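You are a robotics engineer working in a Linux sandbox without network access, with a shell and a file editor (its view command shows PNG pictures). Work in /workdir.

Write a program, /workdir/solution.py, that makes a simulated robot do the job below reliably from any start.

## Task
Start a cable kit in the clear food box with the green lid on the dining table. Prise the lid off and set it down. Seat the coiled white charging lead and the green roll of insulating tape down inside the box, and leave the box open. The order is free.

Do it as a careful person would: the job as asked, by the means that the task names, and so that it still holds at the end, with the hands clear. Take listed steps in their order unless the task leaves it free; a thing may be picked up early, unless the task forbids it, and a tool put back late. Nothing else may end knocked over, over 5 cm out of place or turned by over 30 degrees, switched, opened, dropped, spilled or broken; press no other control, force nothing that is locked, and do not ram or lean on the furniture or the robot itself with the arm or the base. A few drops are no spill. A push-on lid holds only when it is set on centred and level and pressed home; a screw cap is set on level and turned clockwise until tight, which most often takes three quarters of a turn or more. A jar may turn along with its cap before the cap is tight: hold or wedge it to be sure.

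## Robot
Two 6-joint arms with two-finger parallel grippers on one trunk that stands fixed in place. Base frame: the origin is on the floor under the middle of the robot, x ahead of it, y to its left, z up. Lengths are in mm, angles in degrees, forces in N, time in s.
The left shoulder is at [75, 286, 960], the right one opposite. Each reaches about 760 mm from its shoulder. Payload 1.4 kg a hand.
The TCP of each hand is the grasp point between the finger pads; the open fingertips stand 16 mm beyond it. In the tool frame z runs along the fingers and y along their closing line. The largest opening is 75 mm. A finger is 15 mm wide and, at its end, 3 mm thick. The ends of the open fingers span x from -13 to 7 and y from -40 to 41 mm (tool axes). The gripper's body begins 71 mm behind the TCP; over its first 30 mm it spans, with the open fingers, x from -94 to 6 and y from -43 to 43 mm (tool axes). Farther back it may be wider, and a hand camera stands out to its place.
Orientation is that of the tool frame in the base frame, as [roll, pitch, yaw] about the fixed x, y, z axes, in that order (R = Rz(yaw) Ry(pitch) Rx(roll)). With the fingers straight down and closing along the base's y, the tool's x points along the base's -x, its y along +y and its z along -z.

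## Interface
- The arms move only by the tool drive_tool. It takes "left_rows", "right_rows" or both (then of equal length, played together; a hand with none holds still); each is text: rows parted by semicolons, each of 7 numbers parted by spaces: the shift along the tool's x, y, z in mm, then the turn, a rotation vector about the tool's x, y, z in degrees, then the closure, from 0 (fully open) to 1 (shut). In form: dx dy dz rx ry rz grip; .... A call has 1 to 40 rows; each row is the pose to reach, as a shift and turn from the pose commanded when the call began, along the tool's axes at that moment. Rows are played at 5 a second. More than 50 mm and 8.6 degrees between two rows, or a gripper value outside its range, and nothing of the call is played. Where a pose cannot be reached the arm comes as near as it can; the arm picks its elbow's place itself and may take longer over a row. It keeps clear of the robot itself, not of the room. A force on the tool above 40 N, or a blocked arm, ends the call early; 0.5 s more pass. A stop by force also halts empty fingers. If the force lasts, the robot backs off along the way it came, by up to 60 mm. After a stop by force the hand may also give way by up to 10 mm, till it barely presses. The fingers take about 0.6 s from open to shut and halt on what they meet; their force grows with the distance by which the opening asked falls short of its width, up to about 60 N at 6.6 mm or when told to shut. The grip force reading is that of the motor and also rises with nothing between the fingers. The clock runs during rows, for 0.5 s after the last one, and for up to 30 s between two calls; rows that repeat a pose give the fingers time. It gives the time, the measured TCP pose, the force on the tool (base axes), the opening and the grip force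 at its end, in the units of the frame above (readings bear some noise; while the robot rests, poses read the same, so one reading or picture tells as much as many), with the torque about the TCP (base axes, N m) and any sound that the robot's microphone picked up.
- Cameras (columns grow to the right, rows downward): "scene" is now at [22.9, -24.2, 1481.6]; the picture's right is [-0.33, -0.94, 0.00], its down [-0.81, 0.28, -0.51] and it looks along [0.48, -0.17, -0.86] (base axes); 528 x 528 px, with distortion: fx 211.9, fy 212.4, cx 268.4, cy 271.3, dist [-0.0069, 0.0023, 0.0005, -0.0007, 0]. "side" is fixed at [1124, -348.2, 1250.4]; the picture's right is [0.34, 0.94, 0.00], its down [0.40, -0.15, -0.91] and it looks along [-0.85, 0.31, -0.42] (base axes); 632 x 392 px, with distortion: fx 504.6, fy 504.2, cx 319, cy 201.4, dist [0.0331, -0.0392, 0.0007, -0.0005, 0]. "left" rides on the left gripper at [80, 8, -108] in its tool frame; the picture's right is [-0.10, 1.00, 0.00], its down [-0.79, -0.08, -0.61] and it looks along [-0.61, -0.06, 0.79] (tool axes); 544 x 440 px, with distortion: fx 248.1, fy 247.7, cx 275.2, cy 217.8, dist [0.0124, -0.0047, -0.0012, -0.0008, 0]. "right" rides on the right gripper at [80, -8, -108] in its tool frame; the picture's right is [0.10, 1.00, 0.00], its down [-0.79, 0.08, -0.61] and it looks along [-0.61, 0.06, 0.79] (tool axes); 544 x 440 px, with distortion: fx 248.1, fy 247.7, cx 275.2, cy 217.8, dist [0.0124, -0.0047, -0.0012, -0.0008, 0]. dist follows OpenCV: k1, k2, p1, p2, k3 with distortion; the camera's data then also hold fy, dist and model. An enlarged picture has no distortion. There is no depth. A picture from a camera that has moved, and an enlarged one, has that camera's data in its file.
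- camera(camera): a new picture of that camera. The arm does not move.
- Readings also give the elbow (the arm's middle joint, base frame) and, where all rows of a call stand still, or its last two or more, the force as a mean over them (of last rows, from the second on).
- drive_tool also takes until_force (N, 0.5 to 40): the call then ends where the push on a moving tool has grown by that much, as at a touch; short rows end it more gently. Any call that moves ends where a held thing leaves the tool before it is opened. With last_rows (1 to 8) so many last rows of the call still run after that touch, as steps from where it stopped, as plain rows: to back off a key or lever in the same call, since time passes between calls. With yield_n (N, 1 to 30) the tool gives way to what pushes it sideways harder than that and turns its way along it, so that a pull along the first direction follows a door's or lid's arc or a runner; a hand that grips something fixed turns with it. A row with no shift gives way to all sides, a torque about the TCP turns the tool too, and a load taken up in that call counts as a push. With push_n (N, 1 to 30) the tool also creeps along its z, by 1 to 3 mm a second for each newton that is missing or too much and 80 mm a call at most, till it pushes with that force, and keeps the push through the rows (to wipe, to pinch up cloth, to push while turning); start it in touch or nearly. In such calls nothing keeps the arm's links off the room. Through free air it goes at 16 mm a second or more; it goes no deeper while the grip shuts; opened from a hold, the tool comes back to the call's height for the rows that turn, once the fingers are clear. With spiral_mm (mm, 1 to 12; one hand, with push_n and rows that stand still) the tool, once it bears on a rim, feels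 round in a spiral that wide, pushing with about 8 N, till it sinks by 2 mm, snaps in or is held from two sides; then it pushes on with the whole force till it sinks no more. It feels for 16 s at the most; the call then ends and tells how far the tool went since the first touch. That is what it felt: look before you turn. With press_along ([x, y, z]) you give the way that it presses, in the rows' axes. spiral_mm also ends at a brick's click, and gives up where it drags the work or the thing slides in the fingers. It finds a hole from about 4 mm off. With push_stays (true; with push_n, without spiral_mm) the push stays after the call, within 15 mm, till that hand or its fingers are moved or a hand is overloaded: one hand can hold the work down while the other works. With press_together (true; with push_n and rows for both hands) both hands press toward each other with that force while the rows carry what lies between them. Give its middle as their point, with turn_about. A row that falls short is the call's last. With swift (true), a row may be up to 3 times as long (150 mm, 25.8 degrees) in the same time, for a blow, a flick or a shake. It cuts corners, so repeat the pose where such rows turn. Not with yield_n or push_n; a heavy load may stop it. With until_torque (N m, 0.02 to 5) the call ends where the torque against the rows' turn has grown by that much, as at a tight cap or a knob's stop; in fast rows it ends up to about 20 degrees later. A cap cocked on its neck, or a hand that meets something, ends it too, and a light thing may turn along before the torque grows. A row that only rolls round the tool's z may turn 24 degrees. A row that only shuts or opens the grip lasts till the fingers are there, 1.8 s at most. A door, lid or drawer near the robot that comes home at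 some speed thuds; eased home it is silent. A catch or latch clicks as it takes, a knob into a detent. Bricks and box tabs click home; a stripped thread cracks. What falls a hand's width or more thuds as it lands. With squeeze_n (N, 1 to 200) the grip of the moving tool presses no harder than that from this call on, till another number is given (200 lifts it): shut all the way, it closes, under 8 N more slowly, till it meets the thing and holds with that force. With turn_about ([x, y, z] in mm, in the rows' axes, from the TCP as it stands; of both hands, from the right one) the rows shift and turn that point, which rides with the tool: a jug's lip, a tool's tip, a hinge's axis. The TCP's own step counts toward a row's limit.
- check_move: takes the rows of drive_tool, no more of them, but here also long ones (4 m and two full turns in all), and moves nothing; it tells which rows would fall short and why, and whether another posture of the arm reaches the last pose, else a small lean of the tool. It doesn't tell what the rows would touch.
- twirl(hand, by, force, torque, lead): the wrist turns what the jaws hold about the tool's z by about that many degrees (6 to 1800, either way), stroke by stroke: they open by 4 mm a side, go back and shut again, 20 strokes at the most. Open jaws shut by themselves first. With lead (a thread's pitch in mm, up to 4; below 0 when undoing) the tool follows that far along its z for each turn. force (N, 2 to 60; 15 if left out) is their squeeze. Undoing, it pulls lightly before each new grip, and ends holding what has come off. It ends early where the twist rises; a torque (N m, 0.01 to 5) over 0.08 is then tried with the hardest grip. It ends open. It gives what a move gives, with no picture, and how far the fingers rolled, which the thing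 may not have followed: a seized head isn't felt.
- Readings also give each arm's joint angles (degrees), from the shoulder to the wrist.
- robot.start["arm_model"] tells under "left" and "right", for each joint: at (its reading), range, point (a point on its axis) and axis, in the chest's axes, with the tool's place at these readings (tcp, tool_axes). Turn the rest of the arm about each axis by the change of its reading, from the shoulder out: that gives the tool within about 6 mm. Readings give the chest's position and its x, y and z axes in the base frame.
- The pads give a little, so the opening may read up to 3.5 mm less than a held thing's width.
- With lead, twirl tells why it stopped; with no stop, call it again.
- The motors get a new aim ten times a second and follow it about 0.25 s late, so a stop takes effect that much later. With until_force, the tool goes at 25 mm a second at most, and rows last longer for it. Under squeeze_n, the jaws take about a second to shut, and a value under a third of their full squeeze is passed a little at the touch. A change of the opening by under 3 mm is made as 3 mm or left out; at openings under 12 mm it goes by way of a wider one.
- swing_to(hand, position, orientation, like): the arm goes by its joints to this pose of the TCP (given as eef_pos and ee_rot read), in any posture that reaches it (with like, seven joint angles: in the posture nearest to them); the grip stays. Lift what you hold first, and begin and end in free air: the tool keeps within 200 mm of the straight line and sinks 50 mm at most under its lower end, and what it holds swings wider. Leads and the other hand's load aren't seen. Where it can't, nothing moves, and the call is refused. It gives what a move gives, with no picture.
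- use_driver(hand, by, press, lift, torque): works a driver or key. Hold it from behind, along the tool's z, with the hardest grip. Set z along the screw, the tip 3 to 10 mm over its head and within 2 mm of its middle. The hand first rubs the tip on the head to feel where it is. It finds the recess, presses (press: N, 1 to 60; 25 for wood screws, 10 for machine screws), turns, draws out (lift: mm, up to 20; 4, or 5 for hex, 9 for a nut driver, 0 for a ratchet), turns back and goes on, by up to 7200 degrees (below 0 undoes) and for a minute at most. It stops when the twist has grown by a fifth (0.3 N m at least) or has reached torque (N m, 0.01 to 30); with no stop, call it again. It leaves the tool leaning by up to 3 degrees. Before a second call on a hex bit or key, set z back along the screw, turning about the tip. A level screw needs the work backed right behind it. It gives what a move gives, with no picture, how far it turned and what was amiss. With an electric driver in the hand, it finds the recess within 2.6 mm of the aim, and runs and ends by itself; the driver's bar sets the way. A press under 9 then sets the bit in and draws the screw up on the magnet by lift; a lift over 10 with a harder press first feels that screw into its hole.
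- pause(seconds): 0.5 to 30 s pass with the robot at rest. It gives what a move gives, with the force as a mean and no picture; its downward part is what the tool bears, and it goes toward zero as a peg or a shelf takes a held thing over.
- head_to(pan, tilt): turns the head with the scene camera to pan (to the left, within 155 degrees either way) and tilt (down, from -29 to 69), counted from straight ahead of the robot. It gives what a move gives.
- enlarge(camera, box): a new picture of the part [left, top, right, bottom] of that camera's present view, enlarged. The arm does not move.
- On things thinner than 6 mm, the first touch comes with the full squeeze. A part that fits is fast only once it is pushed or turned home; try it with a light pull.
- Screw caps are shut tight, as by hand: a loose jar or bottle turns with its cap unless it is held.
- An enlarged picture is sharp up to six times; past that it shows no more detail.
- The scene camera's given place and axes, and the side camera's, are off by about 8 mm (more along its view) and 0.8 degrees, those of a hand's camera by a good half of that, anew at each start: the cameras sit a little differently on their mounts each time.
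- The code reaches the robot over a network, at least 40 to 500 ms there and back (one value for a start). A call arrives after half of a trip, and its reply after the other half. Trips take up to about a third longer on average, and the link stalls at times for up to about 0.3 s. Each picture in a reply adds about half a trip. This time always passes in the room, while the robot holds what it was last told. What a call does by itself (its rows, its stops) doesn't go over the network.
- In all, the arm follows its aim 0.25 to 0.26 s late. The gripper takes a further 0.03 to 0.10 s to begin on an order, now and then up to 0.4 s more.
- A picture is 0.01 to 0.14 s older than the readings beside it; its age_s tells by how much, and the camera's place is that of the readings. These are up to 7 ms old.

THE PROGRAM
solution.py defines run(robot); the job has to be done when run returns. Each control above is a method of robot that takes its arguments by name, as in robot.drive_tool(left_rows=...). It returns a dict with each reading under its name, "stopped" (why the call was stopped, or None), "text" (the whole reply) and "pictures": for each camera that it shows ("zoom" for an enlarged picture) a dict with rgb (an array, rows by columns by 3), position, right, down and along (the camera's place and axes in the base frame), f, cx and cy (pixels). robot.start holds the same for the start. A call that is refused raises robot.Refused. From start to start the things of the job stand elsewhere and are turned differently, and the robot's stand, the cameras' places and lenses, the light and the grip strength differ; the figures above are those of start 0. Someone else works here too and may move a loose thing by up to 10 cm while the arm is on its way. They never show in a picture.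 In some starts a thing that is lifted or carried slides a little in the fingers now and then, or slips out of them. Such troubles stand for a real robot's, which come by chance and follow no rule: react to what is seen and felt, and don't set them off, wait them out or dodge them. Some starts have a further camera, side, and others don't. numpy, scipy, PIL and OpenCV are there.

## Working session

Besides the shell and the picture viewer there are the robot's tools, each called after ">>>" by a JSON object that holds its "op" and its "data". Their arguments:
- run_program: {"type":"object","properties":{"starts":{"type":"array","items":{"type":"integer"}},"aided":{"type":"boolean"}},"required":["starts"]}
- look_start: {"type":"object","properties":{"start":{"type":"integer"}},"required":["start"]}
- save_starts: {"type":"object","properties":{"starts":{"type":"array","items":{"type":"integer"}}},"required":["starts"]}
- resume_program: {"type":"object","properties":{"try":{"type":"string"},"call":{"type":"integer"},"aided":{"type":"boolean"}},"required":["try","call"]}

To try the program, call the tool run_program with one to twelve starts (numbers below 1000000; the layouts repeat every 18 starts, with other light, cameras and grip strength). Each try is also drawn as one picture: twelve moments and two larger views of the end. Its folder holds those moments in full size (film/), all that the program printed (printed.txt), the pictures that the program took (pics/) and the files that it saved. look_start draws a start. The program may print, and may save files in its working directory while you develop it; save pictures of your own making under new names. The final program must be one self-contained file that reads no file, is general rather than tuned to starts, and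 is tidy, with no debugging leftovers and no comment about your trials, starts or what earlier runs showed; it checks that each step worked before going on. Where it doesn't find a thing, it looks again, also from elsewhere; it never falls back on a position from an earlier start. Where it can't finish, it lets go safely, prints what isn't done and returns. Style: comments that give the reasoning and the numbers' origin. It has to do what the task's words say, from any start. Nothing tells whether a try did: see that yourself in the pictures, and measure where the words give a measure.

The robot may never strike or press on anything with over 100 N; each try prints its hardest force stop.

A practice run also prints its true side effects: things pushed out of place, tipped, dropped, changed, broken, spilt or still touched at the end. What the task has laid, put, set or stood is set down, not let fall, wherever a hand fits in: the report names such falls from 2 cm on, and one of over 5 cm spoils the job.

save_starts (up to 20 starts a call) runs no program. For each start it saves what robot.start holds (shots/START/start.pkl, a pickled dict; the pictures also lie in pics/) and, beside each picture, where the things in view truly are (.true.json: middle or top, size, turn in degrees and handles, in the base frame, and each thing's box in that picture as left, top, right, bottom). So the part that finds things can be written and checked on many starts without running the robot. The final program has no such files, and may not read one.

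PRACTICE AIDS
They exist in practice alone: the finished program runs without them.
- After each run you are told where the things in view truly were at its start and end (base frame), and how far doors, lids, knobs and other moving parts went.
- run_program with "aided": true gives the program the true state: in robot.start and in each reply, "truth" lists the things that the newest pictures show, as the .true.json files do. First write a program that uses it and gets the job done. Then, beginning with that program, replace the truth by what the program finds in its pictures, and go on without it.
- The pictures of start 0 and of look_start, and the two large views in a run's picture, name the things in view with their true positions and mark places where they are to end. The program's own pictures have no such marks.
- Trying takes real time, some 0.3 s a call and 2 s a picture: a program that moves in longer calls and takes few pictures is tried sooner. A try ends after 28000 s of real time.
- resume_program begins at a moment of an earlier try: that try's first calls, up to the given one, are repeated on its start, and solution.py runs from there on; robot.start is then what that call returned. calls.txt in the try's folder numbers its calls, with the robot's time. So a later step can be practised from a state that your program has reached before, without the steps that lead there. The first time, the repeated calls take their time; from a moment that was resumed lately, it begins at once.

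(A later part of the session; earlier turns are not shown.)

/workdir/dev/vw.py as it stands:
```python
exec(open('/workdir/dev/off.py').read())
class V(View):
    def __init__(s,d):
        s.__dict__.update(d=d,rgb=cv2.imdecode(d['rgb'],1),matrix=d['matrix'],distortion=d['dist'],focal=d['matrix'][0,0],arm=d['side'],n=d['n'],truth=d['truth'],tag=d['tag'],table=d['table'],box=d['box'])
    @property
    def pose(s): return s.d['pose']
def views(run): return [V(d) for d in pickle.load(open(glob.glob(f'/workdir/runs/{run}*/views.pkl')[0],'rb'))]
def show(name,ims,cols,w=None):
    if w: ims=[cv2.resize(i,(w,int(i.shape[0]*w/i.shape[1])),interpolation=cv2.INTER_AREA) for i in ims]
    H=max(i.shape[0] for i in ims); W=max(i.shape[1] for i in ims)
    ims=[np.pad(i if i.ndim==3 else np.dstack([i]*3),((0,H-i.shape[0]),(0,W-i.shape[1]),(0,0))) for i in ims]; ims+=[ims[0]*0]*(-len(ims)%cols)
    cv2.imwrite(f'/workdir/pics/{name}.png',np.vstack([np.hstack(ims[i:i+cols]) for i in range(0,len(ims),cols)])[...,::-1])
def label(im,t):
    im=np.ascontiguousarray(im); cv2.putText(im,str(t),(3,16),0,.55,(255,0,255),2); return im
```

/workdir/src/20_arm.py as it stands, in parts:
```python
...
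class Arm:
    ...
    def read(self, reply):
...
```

>>> {"op": "run_program", "data": {"starts": [0,5,15,17], "aided": true}}

```text
start 0: the program ran to its end; ended at 278 s after 184 calls; force stops 0; side effects: none; picture: runs/056_start0/film.png
truly, at the start (base frame, mm): food box middle [530.0, -50.0, 795.0], turned 0.0 degrees; coiled charging lead middle [524.0, -319.0, 771.0], turned -144.0 degrees; insulating tape middle [530.0, 107.0, 769.0], turned -125.0 degrees; lid middle [530.0, -50.0, 828.0], turned 0.0 degrees
truly, at the end (base frame, mm): food box middle [533.0, -59.0, 795.0], turned 2.0 degrees; coiled charging lead middle [558.0, -64.0, 775.0], turned -21.0 degrees; food box top [533.0, -59.0, 764.0], turned 2.0 degrees; insulating tape middle [485.0, -43.0, 773.0], turned -130.0 degrees
truly, parts that move: salt mill top turns from 0 (shut) to 360 (open) degrees: 0 at the start, 0 to 0 on the way, 0 at the end; pepper mill top turns from 0 (shut) to 360 (open) degrees: 0 at the start, 0 to 0 on the way, 0 at the end; wallet flap turns from 0 (shut) to 175 (open) degrees: -0 at the start, -0 to -0 on the way, -0 at the end
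box [530, -50, 795] y0 t0 | lid [530, -50, 828] y0 t0 | coil [524, -319, 771] y-144 t0 | tape [530, 107, 769] y-125 t0
adjust 13 [541.1 -46.  835.7] 0.2 worst 1.83 [-0.9 -0.   0.2 -0.6  0.6  5.1] [-0.6  0.   0.3 -1.3 -0.5  7.3] [ 0.2 -5.6 -2.2  0.9  0.1  0.4] [-4.6 -0.1  5.8] [ 4.   3.2 -7.7] 1.1s
[34] SEEN lid [542 -46 836] 0 box [542 -46 832] 0 lead [ 539 -314  785] -64 tape [541 111 782] 1
>> [34] prise  ([542. -46. 836.] ) left (51 19)
[54] l [485.3  22.9 822.2] F[-2 16  0] g10 ; r [ 520.8 -127.3  816.8] F[  4 -14   1] g66  pop box [531, -54, 795] y4 t0 | lid [531, -53, 830] y3 t1
<< [57] prise 1 
[63] SEEN lid [541 -48 836] 2 box [541 -48 832] 2 lead [ 539 -314  785] -62 tape [541 111 782] 1
>> [63] take_lid_off 
<< [88] take_lid_off  
[95] SEEN lid [728  65 772] 30 box [537 -52 832] 3 lead [ 539 -314  785] -64 tape [541 111 782] 0
>> [95] pack  lead (35 right [559. -51. 789.] [568. -58. 789.] 60 68 0) -64 68
<< [127] pack  
[134] SEEN lid [728  65 772] 30 box [545 -55 832] 2 lead [572 -60 789] 73 tape [541 111 782] 1
>> [134] pack  tape (35 left [504. -40. 786.] [496. -33. 786.] 0 68 22) -15 68
Looking again: the tape is not where it was seen.
[145] SEEN lid [728  65 772] 30 box [545 -55 832] 2 lead [573 -61 789] 74 tape [474  81 782] -0
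>> [145] pack  tape (35 right [504. -40. 786.] [496. -33. 786.] 15 68 22) 15 68
<< [177] pack  
[184] SEEN lid [728  65 772] 30 box [543 -54 832] 2 lead [571 -59 789] 71 tape [496 -39 786] -0
The lid is off, and the lead and the tape lie in the open box.

start 5: the program ran to its end; ended at 500 s after 312 calls; force stops 0; side effects: none; picture: runs/056_start5/film.png
truly, at the start (base frame, mm): food box middle [530.0, 50.0, 795.0], turned 0.0 degrees; coiled charging lead middle [512.0, -82.0, 771.0], turned 33.0 degrees; insulating tape middle [505.0, 199.0, 769.0], turned 36.0 degrees; lid middle [530.0, 50.0, 828.0], turned 0.0 degrees
truly, at the end (base frame, mm): food box middle [530.0, 41.0, 795.0], turned 5.0 degrees; coiled charging lead middle [557.0, 53.0, 775.0], turned -4.0 degrees; food box top [530.0, 41.0, 764.0], turned 5.0 degrees; insulating tape middle [484.0, 22.0, 773.0], turned 48.0 degrees
truly, parts that move: salt mill top turns from 0 (shut) to 360 (open) degrees: 0 at the start, 0 to 0 on the way, 0 at the end; pepper mill top turns from 0 (shut) to 360 (open) degrees: 0 at the start, 0 to 0 on the way, 0 at the end; wallet flap turns from 0 (shut) to 175 (open) degrees: -0 at the start, -0 to -0 on the way, -0 at the end
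  44 836] -0 box [532  44 832] -0 lead [514 -87 785] -67 tape [509 194 782] 0
>> [34] slide  tape [544. 194. 782.] left -15 68
<< [50] slide  
[56] SEEN lid [532  44 836] -0 box [532  44 832] -0 lead [514 -87 785] -67 tape [537 192 782] -0
>> [56] prise  ([532.  44. 836.] ) left (51 19)
[79] l [476.4 117.9 820.1] F[ 0 15  2] g24 ; r [513.  -31.4 819.6] F[  0 -14   3] g66  pop box [531, 52, 797] y4 t2 | lid [531, 51, 832] y3 t3
<< [82] prise 1 
[88] SEEN lid [531  45 836] 3 box [531  45 832] 3 lead [514 -87 785] -67 tape [537 192 782] -0
>> [88] take_lid_off 
<< [115] take_lid_off  
[122] SEEN lid [722 160 772] 29 box [529  40 832] 4 lead [514 -87 785] -67 tape [537 192 782] -0
>> [122] pack  lead (30 right [548.  50. 789.] [564.  51. 789.] 75 52 0) 113 52
Looking again: the lead is not where it was seen.
[136] SEEN lid [722 160 772] 29 box [529  40 832] 4 lead [514 -87 785] -68 tape [537 192 782] -0
>> [136] pack  lead (30 right [548.  50. 789.] [564.  51. 789.] 75 52 0) 112 52
Looking again: the lead does not pass the box's rim.
[178] SEEN lid [722 160 772] 29 box [529  40 832] 4 lead [513 -85 785] -67 tape [537 192 782] -0
>> [178] pack  lead (30 right [548.  50. 789.] [564.  51. 789.] 75 52 0) 113 52
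Looking again: the lead is not where it was seen.
[192] SEEN lid [722 160 772] 29 box [529  40 832] 4 lead [513 -86 785] -66 tape [537 192 782] -0
>> [192] pack  lead (30 right [548.  50. 789.] [564.  51. 789.] 75 52 0) 114 52
Looking again: the lead is not where it was seen.
[206] SEEN lid [722 160 772] 29 box [529  40 832] 4 lead [513 -86 785] -66 tape [537 192 782] -0
>> [206] pack  lead (30 right [548.  50. 789.] [564.  51. 789.] 75 52 0) 114 52
Looking again: the lead is not where it was seen.
[220] SEEN lid [722 160 772] 29 box [529  40 832] 4 lead [513 -86 785] -66 tape [537 192 782] -0
>> [220] pack  lead (30 right [548.  50. 789.] [564.  51. 789.] 75 52 0) 114 52
Looking again: the lead is not where it was seen.
[234] SEEN lid [722 160 772] 29 box [529  40 832] 4 lead [513 -86 785] -66 tape [537 192 782] -0
>> [234] pack  lead (30 right [548.  50. 789.] [564.  51. 789.] 75 52 0) 114 52
<< [266] pack  
[273] SEEN lid [722 160 772] 29 box [535  37 832] 5 lead [565  51 789] 77 tape [537 192 782] -0
>> [273] pack  tape (35 left [496.  18. 786.] [489.   9. 786.] -15 68 -22) -15 68
<< [305] pack  
[312] SEEN lid [722 160 772] 29 box [531  36 832] 4 lead [561  49 789] 73 tape [485  17 786] -0
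The lid is off, and the lead and the tape lie in the open box.

start 15: the program ran to its end; ended at 350 s after 258 calls; force stops 0; side effects: none; picture: runs/056_start15/film.png
truly, at the start (base frame, mm): food box middle [580.0, -50.0, 795.0], turned 0.0 degrees; coiled charging lead middle [670.0, -256.0, 771.0], turned -110.0 degrees; insulating tape middle [631.0, 92.0, 769.0], turned 151.0 degrees; lid middle [580.0, -50.0, 828.0], turned 0.0 degrees
truly, at the end (base frame, mm): food box middle [576.0, -39.0, 795.0], turned 1.0 degrees; coiled charging lead middle [611.0, -36.0, 775.0], turned -49.0 degrees; food box top [576.0, -39.0, 764.0], turned 1.0 degrees; insulating tape middle [535.0, -19.0, 773.0], turned 176.0 degrees; lid middle [600.0, -363.0, 765.0], turned -46.0 degrees
truly, parts that move: salt mill top turns from 0 (shut) to 360 (open) degrees: 0 at the start, 0 to 0 on the way, 0 at the end; wallet flap turns from 0 (shut) to 175 (open) degrees: -0 at the start, -0 to -0 on the way, -0 at the end; pepper mill top turns from 0 (shut) to 360 (open) degrees: 0 at the start, 0 to 0 on the way, 0 at the end
box [580, -50, 795] y0 t0 | lid [580, -50, 828] y0 t0 | coil [670, -256, 771] y-110 t0 | tape [631, 92, 769] y151 t0
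adjust 13 [583.8 -45.7 834.3] 0.0 worst 1.58 [-2.1  0.6 -0.   1.1 -2.6  2. ] [-0.6 -0.1  0.7 -1.1 -2.  -1.1] [ 0.3 -6.3 -1.3  1.3 -0.1  0.3] [-3.9 -4.8  1.9] [-1.1  1.3  3.9] 1.4s
[34] SEEN lid [583 -46 834] 0 box [583 -46 830] 0 lead [ 674 -251  783] -30 tape [636  96 780] 1
>> [34] prise  ([583. -46. 834.] ) left (51 19)
[56] l [526.6  20.7 819.2] F[-2 15  0] g24 ; r [ 563.6 -125.3  817.8] F[ -3 -14   3] g66  pop box [582, -52, 796] y4 t1 | lid [582, -52, 833] y3 t3
<< [59] prise 1 
[65] SEEN lid [582 -47 834] 3 box [582 -47 830] 3 lead [ 674 -251  783] -30 tape [636  96 780] 1
>> [65] take_lid_off 
<< [91] take_lid_off  
   fit 96 box 0.43 [-4.  -3.2 -0. ]
[98] SEEN lid [ 604 -357  770] -46 box [582 -39 830] 2 lead [ 674 -251  783] -30 tape [636  96 780] 1
>> [98] pack  lead (27 right [618. -33. 787.] [618. -33. 787.] 30 60 0) -30 52
<< [131] pack  
[138] SEEN lid [ 604 -357  770] -46 box [584 -38 830] 2 lead [619 -34 787] 38 tape [636  96 780] 1
>> [138] pack  tape (32 left [549. -23. 784.] [537. -15. 784.] 15 60 22) -15 60
Looking again: a finger came down on the tape.
   fit 157 box 0.42 [-5.8 -4.6  0. ]
[159] SEEN lid [ 604 -357  770] -46 box [584 -38 830] 2 lead [619 -34 787] 38 tape [636  96 780] 0
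>> [159] pack  tape (32 left [549. -23. 784.] [537. -15. 784.] 15 60 22) -15 60
Looking again: the tape does not pass the box's rim.
[198] SEEN lid [ 604 -357  770] -46 box [584 -38 830] 2 lead [619 -34 787] 38 tape [637  95 780] 1
>> [198] pack  tape (32 left [549. -23. 784.] [537. -15. 784.] 15 60 22) -15 60
Looking again: a finger came down on the tape.
[219] SEEN lid [ 604 -357  770] -46 box [584 -38 830] 2 lead [619 -34 787] 38 tape [637  95 780] 1
>> [219] pack  tape (32 left [549. -23. 784.] [537. -15. 784.] 15 60 22) -15 60
<< [251] pack  
[258] SEEN lid [ 604 -357  770] -46 box [579 -34 830] 1 lead [616 -31 787] 39 tape [539 -15 784] 1
The lid is off, and the lead and the tape lie in the open box.

start 17: the program ran to its end; ended at 244 s after 165 calls; force stops 0; side effects: food box was pushed out of place; picture: runs/056_start17/film.png
truly, at the start (base frame, mm): food box middle [530.0, 0.0, 795.0], turned 0.0 degrees; coiled charging lead middle [699.0, -151.0, 771.0], turned 129.0 degrees; food box top [530.0, 0.0, 764.0], turned 0.0 degrees; insulating tape middle [523.0, 185.0, 769.0], turned -114.0 degrees; lid middle [530.0, 0.0, 828.0], turned 0.0 degrees
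truly, at the end (base frame, mm): food box middle [693.0, 19.0, 795.0], turned 49.0 degrees; coiled charging lead middle [699.0, -151.0, 771.0], turned 129.0 degrees; food box top [693.0, 19.0, 764.0], turned 49.0 degrees; insulating tape middle [523.0, 185.0, 769.0], turned -114.0 degrees
truly, parts that move: salt mill top turns from 0 (shut) to 360 (open) degrees: 0 at the start, 0 to 0 on the way, 0 at the end; pepper mill top turns from 0 (shut) to 360 (open) degrees: 0 at the start, 0 to 0 on the way, 0 at the end; wallet flap turns from 0 (shut) to 175 (open) degrees: -0 at the start, -0 to -0 on the way, -0 at the end
 [473.6  75.2 821.9] F[-6 20  4] g23 ; r [517.2 -69.1 821.2] F[  2 -16   3] g66  pop box [537, 1, 797] y3 t3 | lid [537, 0, 833] y3 t3
<< [63] prise 1 
[69] SEEN lid [538   7 837] 3 box [538   7 833] 3 lead [ 703 -140  786] 39 tape [524 193 783] 0
>> [69] take_lid_off 
[89] l [676.7 193.6 786.6] F[ 2  0 -1] g0 stopped in row 10 (left hand): the held thing left the tool; the commanded pose is now the measured one  lid [691, 186, 808] y18 t142
Looking again: an arm met something on its way.
   fit 96 box 0.43 [ 1.6  3.8 -0. ]
   fit 96 box 0.34 [ 3.5  8.6 -0. ]
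[99] SEEN lid [676 195 773] 28 box [692  29 833] 49 lead [ 703 -141  786] 39 tape [524 193 783] 0
Looking again: no hand reaches into the box with the lead.
[105] SEEN lid [676 195 773] 28 box [693  29 833] 49 lead [ 703 -140  786] 39 tape [524 193 783] 0
Looking again: no hand reaches into the box with the lead.
[111] SEEN lid [676 195 773] 28 box [693  29 833] 49 lead [ 703 -140  786] 39 tape [524 193 783] 0
Looking again: no hand reaches into the box with the lead.
[117] SEEN lid [676 195 773] 28 box [693  29 833] 49 lead [ 703 -140  786] 39 tape [524 193 783] 0
Looking again: no hand reaches into the box with the lead.
[123] SEEN lid [676 195 773] 28 box [693  29 833] 49 lead [ 703 -140  786] 39 tape [524 193 783] 0
Looking again: no hand reaches into the box with the lead.
[129] SEEN lid [676 195 773] 28 box [693  29 833] 49 lead [ 703 -140  786] 39 tape [524 193 783] 0
Looking again: no hand reaches into the box with the lead.
[135] SEEN lid [676 195 773] 28 box [693  29 833] 49 lead [ 703 -140  786] 39 tape [524 193 783] 0
Looking again: no hand reaches into the box with the lead.
[141] SEEN lid [676 195 773] 28 box [693  29 833] 49 lead [ 703 -140  786] 39 tape [524 193 783] 0
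Looking again: no hand reaches into the box with the lead.
[147] SEEN lid [676 195 773] 28 box [693  29 833] 49 lead [ 703 -140  786] 39 tape [524 193 783] 0
Looking again: no hand reaches into the box with the lead.
[153] SEEN lid [676 195 773] 28 box [693  29 833] 49 lead [ 703 -140  786] 39 tape [524 193 783] 0
Looking again: no hand reaches into the box with the lead.
[159] SEEN lid [676 195 773] 28 box [693  29 833] 49 lead [ 703 -140  786] 39 tape [524 193 783] 0
Looking again: no hand reaches into the box with the lead.
[165] SEEN lid [676 195 773] 28 box [693  29 833] 49 lead [ 703 -141  786] 39 tape [524 193 783] 0
Looking again: no hand reaches into the box with the lead.
Not done: seat the lead, seat the tape
```

```bash
cd /workdir/dev; head -8 ../runs/056_start17/printed.txt | cut -c1-200; cat > s6.py <<'E'
exec(open('/workdir/dev/r11.py').read().split("if __name__")[0])
r=sys.argv[1]; a,b=int(sys.argv[2]),int(sys.argv[3]); ims=[]
for v in views(r):
    if a<=v.n<=b:
        t=v.truth
        print(v.n,v.tag,v.arm,v.d['hand'][0] if v.arm else '',v.d['gap'],*[f"{k[:4]} {t[k]['centre']} y{t[k]['yaw']} t{t[k]['tilt']}" for k in ('food box','lid')] if t else '')
        ims.append(label(v.rgb.copy(),v.n))
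show('t',ims,4,480)
E
python3 s6.py 056_start17 70 96; sed -n 68,92p ../runs/056_start17/calls.txt | tr '\n' ';'
```

```text
box [530, 0, 795] y0 t0 | lid [530, 0, 828] y0 t0 | coil [699, -151, 771] y129 t0 | tape [523, 185, 769] y-114 t0
adjust 13 [532.1   7.5 836.9] 0.6 worst 2.42 [-1.6  0.3 -0.   1.7 -0.7  1.5] [-0.6  0.2  0.2 -0.5 -2.6 -0.7] [-2.4 -1.9  3.9  0.7 -0.1 -0.1] [-3.   2.5  3. ] [-13.    3.   10.2] 1.1s
[34] SEEN lid [532   7 837] 1 box [532   7 833] 1 lead [ 703 -141  786] 41 tape [524 193 783] 0
>> [34] prise  ([532.   7. 837.] ) left (51 19)
[60] l [473.6  75.2 821.9] F[-6 20  4] g23 ; r [517.2 -69.1 821.2] F[  2 -16   3] g66  pop box [537, 1, 797] y3 t3 | lid [537, 0, 833] y3 t3
<< [63] prise 1 
[69] SEEN lid [538   7 837] 3 box [538   7 833] 3 lead [ 703 -140  786] 39 tape [524 193 783] 0
>> [69] take_lid_off 
71 lid_from_hand left [533.1 134.9 896. ] 26.3 food [536.0, -1.0, 795.0] y4.0 t0 lid [536.0, 0.0, 829.0] y3.0 t0
75 lid_from_hand left [530.7 113.6 855.1] 26.3 food [536.0, -1.0, 795.0] y4.0 t0 lid [536.0, 0.0, 829.0] y3.0 t0
79 lid_from_hand left [531.9  96.7 830.1] 26.3 food [536.0, -1.0, 795.0] y4.0 t0 lid [536.0, 0.0, 829.0] y3.0 t0
85 held_lid left [531.5  87.5 862.6] 8.5 food [534.0, -5.0, 795.0] y3.0 t0 lid [532.0, -4.0, 859.0] y2.0 t2
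88 held_lid left [681.3 189.7 852. ] 8.5 food [693.0, 19.0, 795.0] y49.0 t0 lid [713.0, 98.0, 841.0] y22.0 t8
94 survey None  None food [693.0, 19.0, 795.0] y49.0 t0 lid [675.0, 185.0, 765.0] y28.0 t180
95 find_lid None  None food [693.0, 19.0, 795.0] y49.0 t0 lid [675.0, 185.0, 765.0] y28.0 t180
96 search None  None food [693.0, 19.0, 795.0] y49.0 t0 lid [675.0, 185.0, 765.0] y28.0 t180
68 102.5 s enlarge;69 104.2 s enlarge;70 108.9 s drive_tool;71 109.2 s camera;72 111.5 s drive_tool;73 113.0 s drive_tool;74 114.4 s drive_tool;75 114.7 s camera;76 116.8 s drive_tool;77 118.3 s drive_tool;78 119.7 s drive_tool;79 120.0 s camera;80 122.2 s drive_tool;81 123.6 s drive_tool;82 125.0 s drive_tool;83 126.6 s drive_tool;84 129.7 s drive_tool;85 130.0 s camera;86 134.4 s drive_tool;87 136.2 s drive_tool;88 136.6 s camera;89 140.2 s drive_tool;90 141.8 s drive_tool;91 143.8 s drive_tool;92 146.3 s drive_tool;
```

View /workdir/pics/t.png

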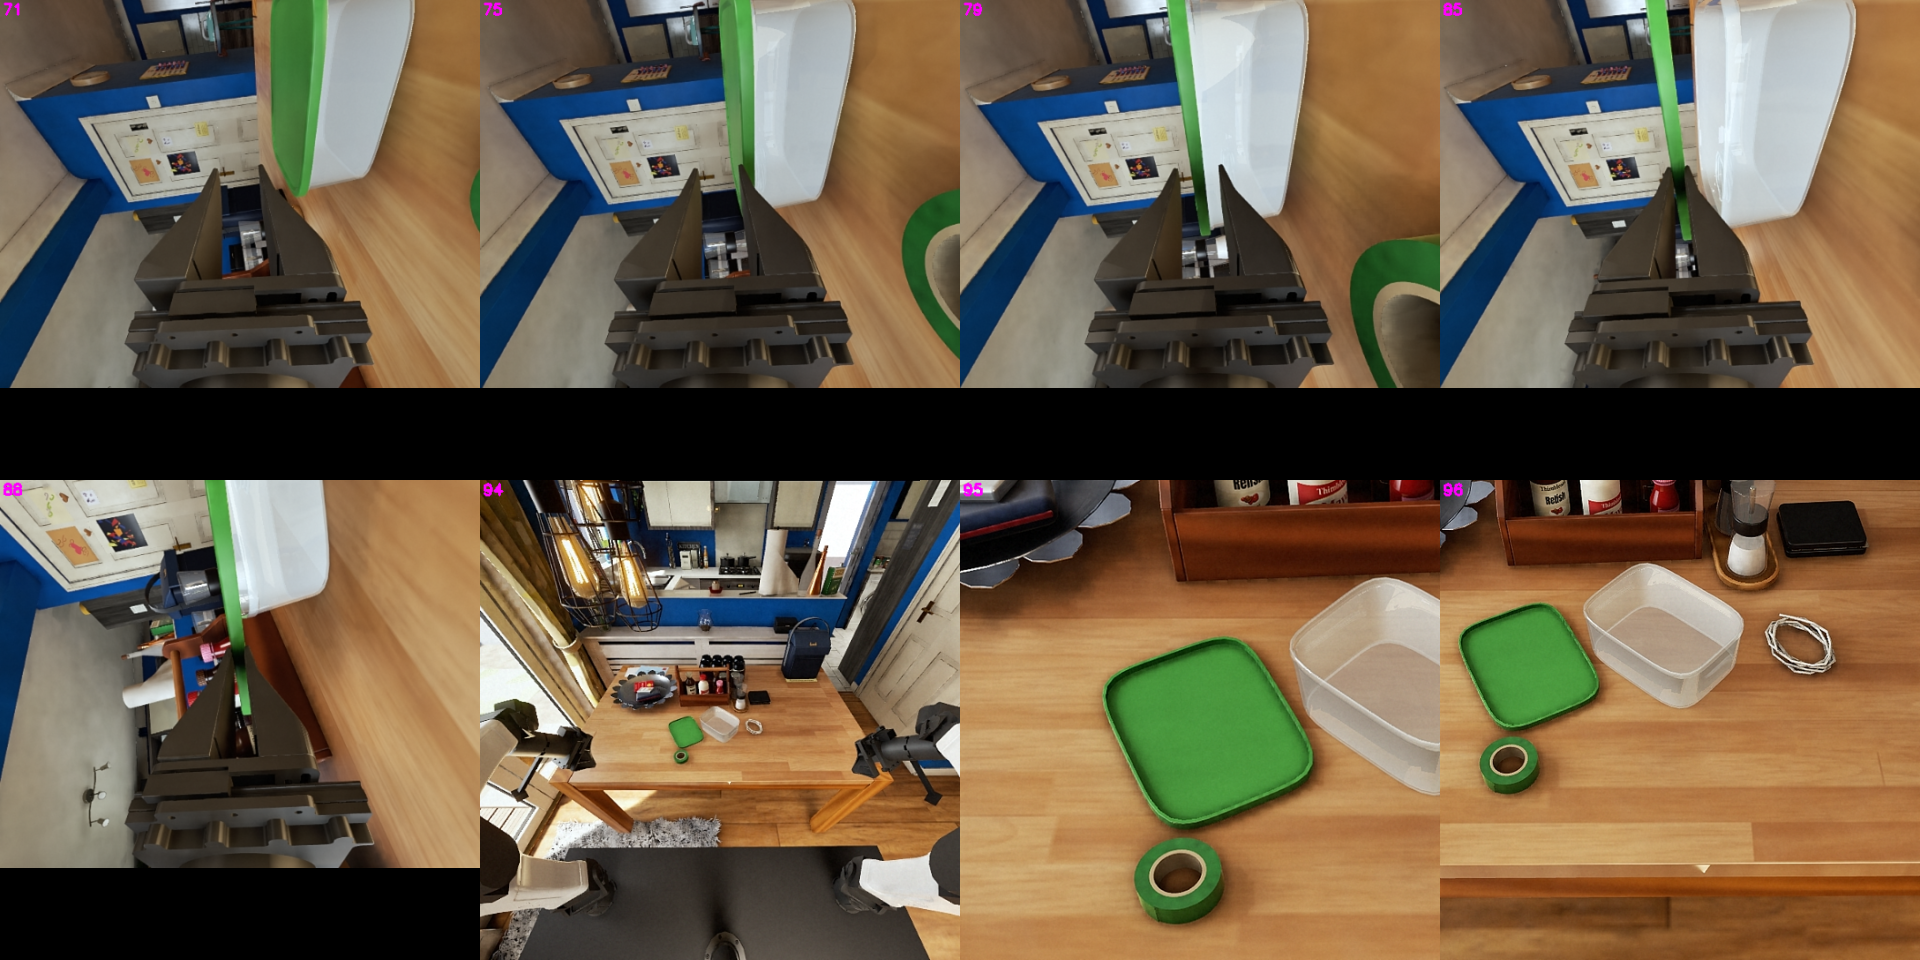

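```bash
cd /workdir/src; ls -la; wc -l *.py; cat b.sh; cat 10_geometry.py 20_arm.py
```

```text
total 192
drwxr-xr-x 2 agent agent  4096 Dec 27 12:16 .
drwxr-xr-x 9 agent agent  4096 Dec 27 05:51 ..
-rw-r--r-- 1 agent agent  3056 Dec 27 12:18 10_geometry.py
-rw-r--r-- 1 agent agent 11127 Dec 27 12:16 20_arm.py
-rw-r--r-- 1 agent agent  9474 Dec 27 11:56 30_vision.py
-rw-r--r-- 1 agent agent  7308 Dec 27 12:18 35_things.py
-rw-r--r-- 1 agent agent  7435 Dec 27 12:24 40_calibration.py
-rw-r--r-- 1 agent agent  1823 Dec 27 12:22 45_room.py
-rw-r--r-- 1 agent agent  4358 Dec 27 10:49 48_scene.py
-rw-r--r-- 1 agent agent  6188 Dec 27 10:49 50_prise.py
-rw-r--r-- 1 agent agent  5750 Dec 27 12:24 55_lid.py
-rw-r--r-- 1 agent agent 13510 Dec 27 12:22 60_items.py
-rw-r--r-- 1 agent agent  2048 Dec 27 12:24 70_run.py
-rw-r--r-- 1 agent agent  5762 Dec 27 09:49 90_debug.py
-rwxr-xr-x 1 agent agent   255 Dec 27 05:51 b.sh
-rw-r--r-- 1 agent agent   111 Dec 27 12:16 ed.py
-rw-r--r-- 1 agent agent   405 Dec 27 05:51 x1.py
-rw-r--r-- 1 agent agent  1611 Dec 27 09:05 x10.py
-rw-r--r-- 1 agent agent  1075 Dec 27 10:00 x11.py
-rw-r--r-- 1 agent agent   636 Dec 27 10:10 x12.py
-rw-r--r-- 1 agent agent   862 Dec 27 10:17 x13.py
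-rw-r--r-- 1 agent agent  1537 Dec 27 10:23 x14.py
-rw-r--r-- 1 agent agent  1278 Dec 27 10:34 x15.py
-rw-r--r-- 1 agent agent  3140 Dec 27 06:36 x2.py
-rw-r--r-- 1 agent agent  2011 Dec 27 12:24 x20.py
-rw-r--r-- 1 agent agent  2327 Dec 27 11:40 x21.py
-rw-r--r-- 1 agent agent  1227 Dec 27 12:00 x22.py
-rw-r--r-- 1 agent agent   379 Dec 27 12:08 x23.py
-rw-r--r-- 1 agent agent  1909 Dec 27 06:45 x3.py
-rw-r--r-- 1 agent agent  3129 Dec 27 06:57 x4.py
-rw-r--r-- 1 agent agent  1252 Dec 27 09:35 x5.py
-rw-r--r-- 1 agent agent   524 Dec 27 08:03 x6.py
-rw-r--r-- 1 agent agent  2327 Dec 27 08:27 x7.py
-rw-r--r-- 1 agent agent   921 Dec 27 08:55 x8.py
-rw-r--r-- 1 agent agent   833 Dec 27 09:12 x9.py
   107 10_geometry.py
   221 20_arm.py
   187 30_vision.py
   126 35_things.py
   144 40_calibration.py
    40 45_room.py
    96 48_scene.py
   125 50_prise.py
   112 55_lid.py
   260 60_items.py
    48 70_run.py
    86 90_debug.py
     2 ed.py
    12 x1.py
    24 x10.py
    13 x11.py
    14 x12.py
    15 x13.py
    23 x14.py
    22 x15.py
    41 x2.py
    33 x20.py
    38 x21.py
    19 x22.py
     5 x23.py
    28 x3.py
    41 x4.py
    24 x5.py
    12 x6.py
    31 x7.py
    18 x8.py
    19 x9.py
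  1986 total
#!/bin/bash
# b.sh [experiment]: with an argument, adds the debug layer and that experiment
cd /workdir/src; if [ -z "$1" ]; then cat [1-8]*.py > ../solution.py; else cat [1-8]*.py 90_debug.py $1 > ../solution.py; fi; python3 -m py_compile ../solution.py
"""Opens the food box, lays its lid on the table and seats the coiled lead and the tape in the box.

Lengths are in mm, angles in degrees, forces in N. A pose is a pair (position, matrix of axes).
"""
import collections
import itertools

import cv2
import numpy as np
from scipy import ndimage
from scipy.optimize import least_squares
from scipy.spatial import ConvexHull
from scipy.spatial.transform import Rotation

UP = np.array([0.0, 0.0, 1.0])
WIDEST = 75.0  # the largest opening of a hand


class Trouble(Exception):
    """A step cannot be finished."""


class NoSeat(Trouble):
    """An item finds too little room in the box."""


# ---------------------------------------------------------------- geometry

def turn(vector):
    """The matrix of a rotation vector."""
    return cv2.Rodrigues(np.radians(np.asarray(vector, float)))[0]


def turn_of(matrix):
    """The rotation vector of a matrix."""
    return np.degrees(Rotation.from_matrix(matrix).as_rotvec())


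def length(vector):
    return float(np.linalg.norm(vector))


def unit(vector):
    return np.asarray(vector, float) / length(vector)


def level(heading):
    """The level unit vector of a heading."""
    return turn(UP * heading)[:, 0]


def heading_of(vector):
    return float(np.degrees(np.arctan2(vector[1], vector[0])))


def wrapped(angle, period=360):
    return (angle + period / 2) % period - period / 2


def aim(heading, pitch, roll=0):
    """Tool axes with the fingers along a heading and pitched down; unrolled, they close level."""
    return turn(UP * heading) @ turn([0, 90 + pitch, 0]) @ turn(UP * roll)


def placed(pose, points):
    """Points given in the frame of a pose, in the frame that the pose is given in."""
    return pose[0] + np.asarray(points, float) @ pose[1].T


def within(pose, points):
    """The inverse of placed."""
    return (np.asarray(points, float) - pose[0]) @ pose[1]


def chain(outer, inner):
    return placed(outer, inner[0]), outer[1] @ inner[1]


def lying(x, y, z, yaw):
    """The pose of a thing that lies level."""
    return np.array([x, y, z], float), turn(UP * yaw)


def yaw_of(pose):
    return heading_of(pose[1][:, 0])


def tilt_of(pose):
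    return float(np.degrees(np.arccos(np.clip(pose[1][2, 2], -1, 1))))


def ring(a, b, z, power=2.0, count=72):
    """Points of the level curve |x/a|^power + |y/b|^power = 1."""
    angles = np.arange(count) * 2 * np.pi / count
    c, s = np.cos(angles), np.sin(angles)
    radius = (abs(c) ** power + abs(s) ** power) ** (-1 / power)
    return np.c_[a * radius * c, b * radius * s, np.full(count, float(z))]


# The things' shapes, measured in pictures. The lid's frame is at the middle of its top, x along it.
LID_A, LID_B, LID_THICK, SQUARENESS = 92.1, 67.6, 9.0, 4.9
LID = np.r_[ring(LID_A - 1, LID_B - 1, 0, SQUARENESS), ring(LID_A, LID_B, -1, SQUARENESS),
            ring(LID_A, LID_B, -8.5, SQUARENESS)]
SHUT_HEIGHT = 73.0  # the top of the shut box over the table
USUAL_TABLE = 760.0  # a dining table's height: a first guess, which the calibration refines


# ---------------------------------------------------------------- arms

# The joints' springs in N m per radian, from how far the tool yields to a known push.
JOINT_SPRING = np.array([80, 80, 80, 10, 10, 10.0])
JOINT_MARGIN = 3.0  # targets keep this far from the joints' ends, which leaves room for corrections
LEAST_BEND = 28.0  # of the elbow: a straighter arm swings about, and its force reading runs wild
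MM_PER_DEGREE = 0.5  # where a pose is not fully in reach, the tool's turn gives way before its place


class Arm:
    """One arm. Its joints truly stand at their readings plus `offset`, which calibration finds."""

    def __init__(self, start, side):
        model = start["arm_model"][side]
        chest = np.array(start["chest position"], float), np.array(start["chest axes"], float).T
        self.side, self.sign = side, 1 if side == "left" else -1
        self.real = [i for i, axis in enumerate(model["axis"]) if length(axis) > 0.5]
        self.zero = np.array(model["at"], float)[self.real]
        self.low, self.high = np.array(model["range"], float)[self.real].T
        self.usable = self.low + JOINT_MARGIN, self.high - JOINT_MARGIN
        self.usable[0][2] = LEAST_BEND
        self.points = placed(chest, model["point"])[self.real]
        self.axes = np.array([unit(chest[1] @ model["axis"][i]) for i in self.real])
        self.tool = placed(chest, model["tcp"]), chest[1] @ Rotation.from_matrix(
            np.array(model["tool_axes"], float).T).as_matrix()
        self.offset = np.zeros(6)
        self.mount = np.zeros(3)  # the hand camera's true place less its given one, in tool axes
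        self.read(start)
        self.command, self.gap_command = self.q.copy(), self.gap

    def read(self, reply):
        side = self.side
        self.reading = (np.array(reply[side + "_eef_pos"], float),
                        Rotation.from_euler("xyz", reply[side + "_ee_rot"], degrees=True).as_matrix())
        self.gap = reply[side + "_finger_gap"]
        # The pose is given more finely than the angles, so the angles are taken from it.
        angles = np.array(reply[side + "_joint angles"], float)[self.real]
        self.q = self.solve(self.reading, angles, np.zeros(6), self.low - 5, self.high + 5)[0]

    def forward(self, q):
        """The tool's pose at these angles, and its shift and turn per radian of each joint."""
        R, shift, points, axes = np.eye(3), np.zeros(3), [], []
        for point, axis, angle in zip(self.points, self.axes, q - self.zero):
            points.append(R @ point + shift)
            axes.append(R @ axis)
            step = turn(axis * angle)
            shift, R = shift + R @ (point - step @ point), R @ step
        pose = chain((shift, R), self.tool)
        return pose, np.r_[np.cross(axes, pose[0] - np.array(points)).T, np.transpose(axes)]

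    def solve(self, pose, q, offset, low, high):
        """Damped Newton steps to the angles that come nearest to a pose; gives them and the miss."""
        q = np.clip(q, low, high)
        for _ in range(40):
            (p, R), J = self.forward(q + offset)
            error = np.r_[pose[0] - p, turn_of(pose[1] @ R.T) * MM_PER_DEGREE]
            J = np.r_[np.radians(J[:3]), J[3:] * MM_PER_DEGREE]
            free = np.ones(6)
            for _ in range(2):  # the second pass leaves out the joints that press on their ends
                A = J * free
                step = np.linalg.solve(A.T @ A + 0.01 * np.eye(6), A.T @ error)
                free = free * ~(((q <= low) & (step < 0)) | ((q >= high) & (step > 0)))
            if abs(step).max() < 0.005:
                break
            q = np.clip(q + step * min(1, 20 / abs(step).max()), low, high)
        return q, length(error)

    def angles(self, pose, near=None):
        """The readings at which the tool truly has a pose, or comes nearest to it."""
        return self.solve(pose, self.q if near is None else near, self.offset, *self.usable)[0]

    def reaches(self, pose):
        return self.solve(pose, self.zero, self.offset, *self.usable)[1] < 0.5

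    def pose_at(self, q):
        return self.forward(q + self.offset)[0]

    @property
    def pose(self):
        return self.pose_at(self.q)

    def line(self, pose, speed, start):
        """Angles along the straight way from the angles `start` to a pose, one set for each row."""
        p, R = self.pose_at(start)
        shift, spin = pose[0] - p, turn_of(pose[1] @ R.T)
        count = int(max(length(shift) / speed, length(spin) / min(7, speed / 3))) + 1
        path = [start]
        for part in np.arange(1, count + 1) / count:
            path.append(self.angles((p + shift * part, turn(spin * part) @ R), path[-1]))
        return path

    def pressing(self, pose, force, point):
        """The command at which the springs hold the tool at a pose while its point pushes so."""
        q = self.angles(pose)
        (_, R), J = self.forward(q + self.offset)
        torque = (J[:3].T @ force + J[3:].T @ np.cross(R @ point, force)) / 1000
        return q + np.degrees(torque / JOINT_SPRING)

    def row(self, q, origin):
        p, R = self.forward(q)[0]
        return np.r_[within(origin, p), turn_of(origin[1].T @ R)]

    def rows(self, path):
        """The rows of drive_tool for angles along a way."""
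        origin = self.forward(self.command)[0]
        grip = float(np.clip(1 - self.gap_command / WIDEST, 0, 1))
        return "; ".join(" ".join(f"{v:.3f}" for v in [*self.row(q, origin), grip]) for q in path)

    def row_sized(self, a, b):
        """Whether the step between two sets of angles is within a row's 50 mm and 8.6 degrees."""
        step = self.row(b, self.forward(a)[0])
        return length(step[:3]) < 47 and length(step[3:]) < 8.2


def resampled(path, count):
    """That many evenly spread steps along a way, without its beginning."""
    path = np.array(path)
    at = np.arange(1, count + 1) * (len(path) - 1) / count
    return np.array([np.interp(at, np.arange(len(path)), column) for column in path.T]).T


class Body:
    """Both arms and the cameras, in the terms of the calibrated room."""

    def __init__(self, robot):
        self.robot = robot
        self.left, self.right = self.arms = [Arm(robot.start, side) for side in ("left", "right")]
        self.head_error = np.zeros(6)  # the scene camera's true shift and turn from its given pose
        self.table = USUAL_TABLE
        self.sounds = ""

    def other(self, arm):
        return self.right if arm is self.left else self.left

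    def call(self, name, **arguments):
        reply = getattr(self.robot, name)(**arguments)
        self.sounds += str(reply.get("heard") or "")
        if "left_eef_pos" in reply:
            for arm in self.arms:
                arm.read(reply)
        return reply

    def play(self, paths, hold=0, **options):
        """Drives arms along ways of angles, together. False if the robot stopped by itself."""
        paths = {arm: np.clip(path, arm.low + 0.5, arm.high - 0.5) for arm, path in paths.items()}
        count = max(len(path) for path in paths.values()) - 1
        while True:
            steps = {arm: resampled(path, count) for arm, path in paths.items()}
            if all(arm.row_sized(a, b) for arm, path in steps.items()
                   for a, b in zip([paths[arm][0], *path], path)):
                break
            count += 1 + count // 4
        steps = {arm: np.r_[path, np.repeat(path[-1:], hold, 0)] for arm, path in steps.items()}
        for first in range(0, count + hold, 40):
            part = {arm: path[first:first + 40] for arm, path in steps.items()}
            reply = self.call("drive_tool", **options,
                              **{arm.side + "_rows": arm.rows(path) for arm, path in part.items()})
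            for arm, path in part.items():
                arm.command = arm.q.copy() if reply["stopped"] else path[-1]
            if reply["stopped"]:
                return False
        return True

    def go(self, targets, speed=30, exact=False):
        """Moves tools straight to poses, `speed` mm a row. Friction leaves a tool some millimetres
        short; with `exact`, what is missing is added to the command, twice at the most."""
        paths = {arm: arm.line(pose, speed, arm.command) for arm, pose in targets.items()}
        if not self.play(paths, hold=3 if speed >= 15 else 1):  # a soft arm needs time to come to rest
            raise Trouble("an arm met something on its way")
        goals = {arm: arm.command.copy() for arm in targets}
        for _ in range(2 if exact else 0):
            off = {arm: q for arm, q in goals.items() if length(arm.pose_at(q)[0] - arm.pose[0]) > 1.5}
            if off:
                self.ease({arm: arm.command + q - arm.q for arm, q in off.items()})

    def ease(self, commands, rows=2, hold=1):
        """Moves the commands to other angles, joint by joint."""
        paths = {arm: np.linspace(arm.command, q, rows + 1) for arm, q in commands.items()}
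        if not self.play(paths, hold):
            raise Trouble("an arm met something on its way")

    def creep(self, arm, pose, speed=5):
        """A short, straight move into possible contact. The command keeps the lead that friction
        needs, and makes up 6 mm more at the most. Gives how far the tool ends above the pose."""
        lead, goal = arm.command - arm.q, arm.angles(pose)
        if not self.play({arm: np.array(arm.line(pose, speed, arm.q)) + lead}, hold=1):
            raise Trouble("an arm met something on its way")
        miss = length(pose[0] - arm.pose[0])
        if miss > 1.5:
            self.ease({arm: arm.command + (goal - arm.q) * min(1, 6 / miss)})
        return arm.pose[0][2] - pose[0][2]

    def shift(self, arm, by, **how):
        """Moves a tool by that much from where it is."""
        self.go({arm: (arm.pose[0] + by, arm.pose[1])}, **how)

    def grip(self, gaps, squeeze=200):
        """Sets the fingers' openings with the arms at rest."""
        for arm, gap in gaps.items():
            arm.gap_command = gap
        self.play({arm: [arm.command] * 2 for arm in gaps}, hold=2, squeeze_n=squeeze)

    def look(self, arm=None, box=None):
        """A new view from a hand's camera or, with no arm, the head's; with a box, enlarged."""
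        name = arm.side if arm else "scene"
        if box is None:
            picture = self.call("camera", camera=name)["pictures"][name]
        else:
            picture = self.call("enlarge", camera=name, box=[int(v) for v in box])["pictures"]["zoom"]
        return View(self, picture, arm)

    def look_closely(self, view, point, radius):
        """An enlarged view of that much around a point, from the camera that took a whole view."""
        height, width = view.rgb.shape[:2]
        # An enlargement is sharp up to six times.
        part = np.clip(2 * radius * view.focal / length(point - view.pose[0]) / height, 1 / 6, 1)
        half = np.array([width, height]) * part / 2
        middle = np.clip(view.pixels(point), half, [width, height] - half)
        return self.look(view.arm, [*(middle - half), *(middle + half)])
```

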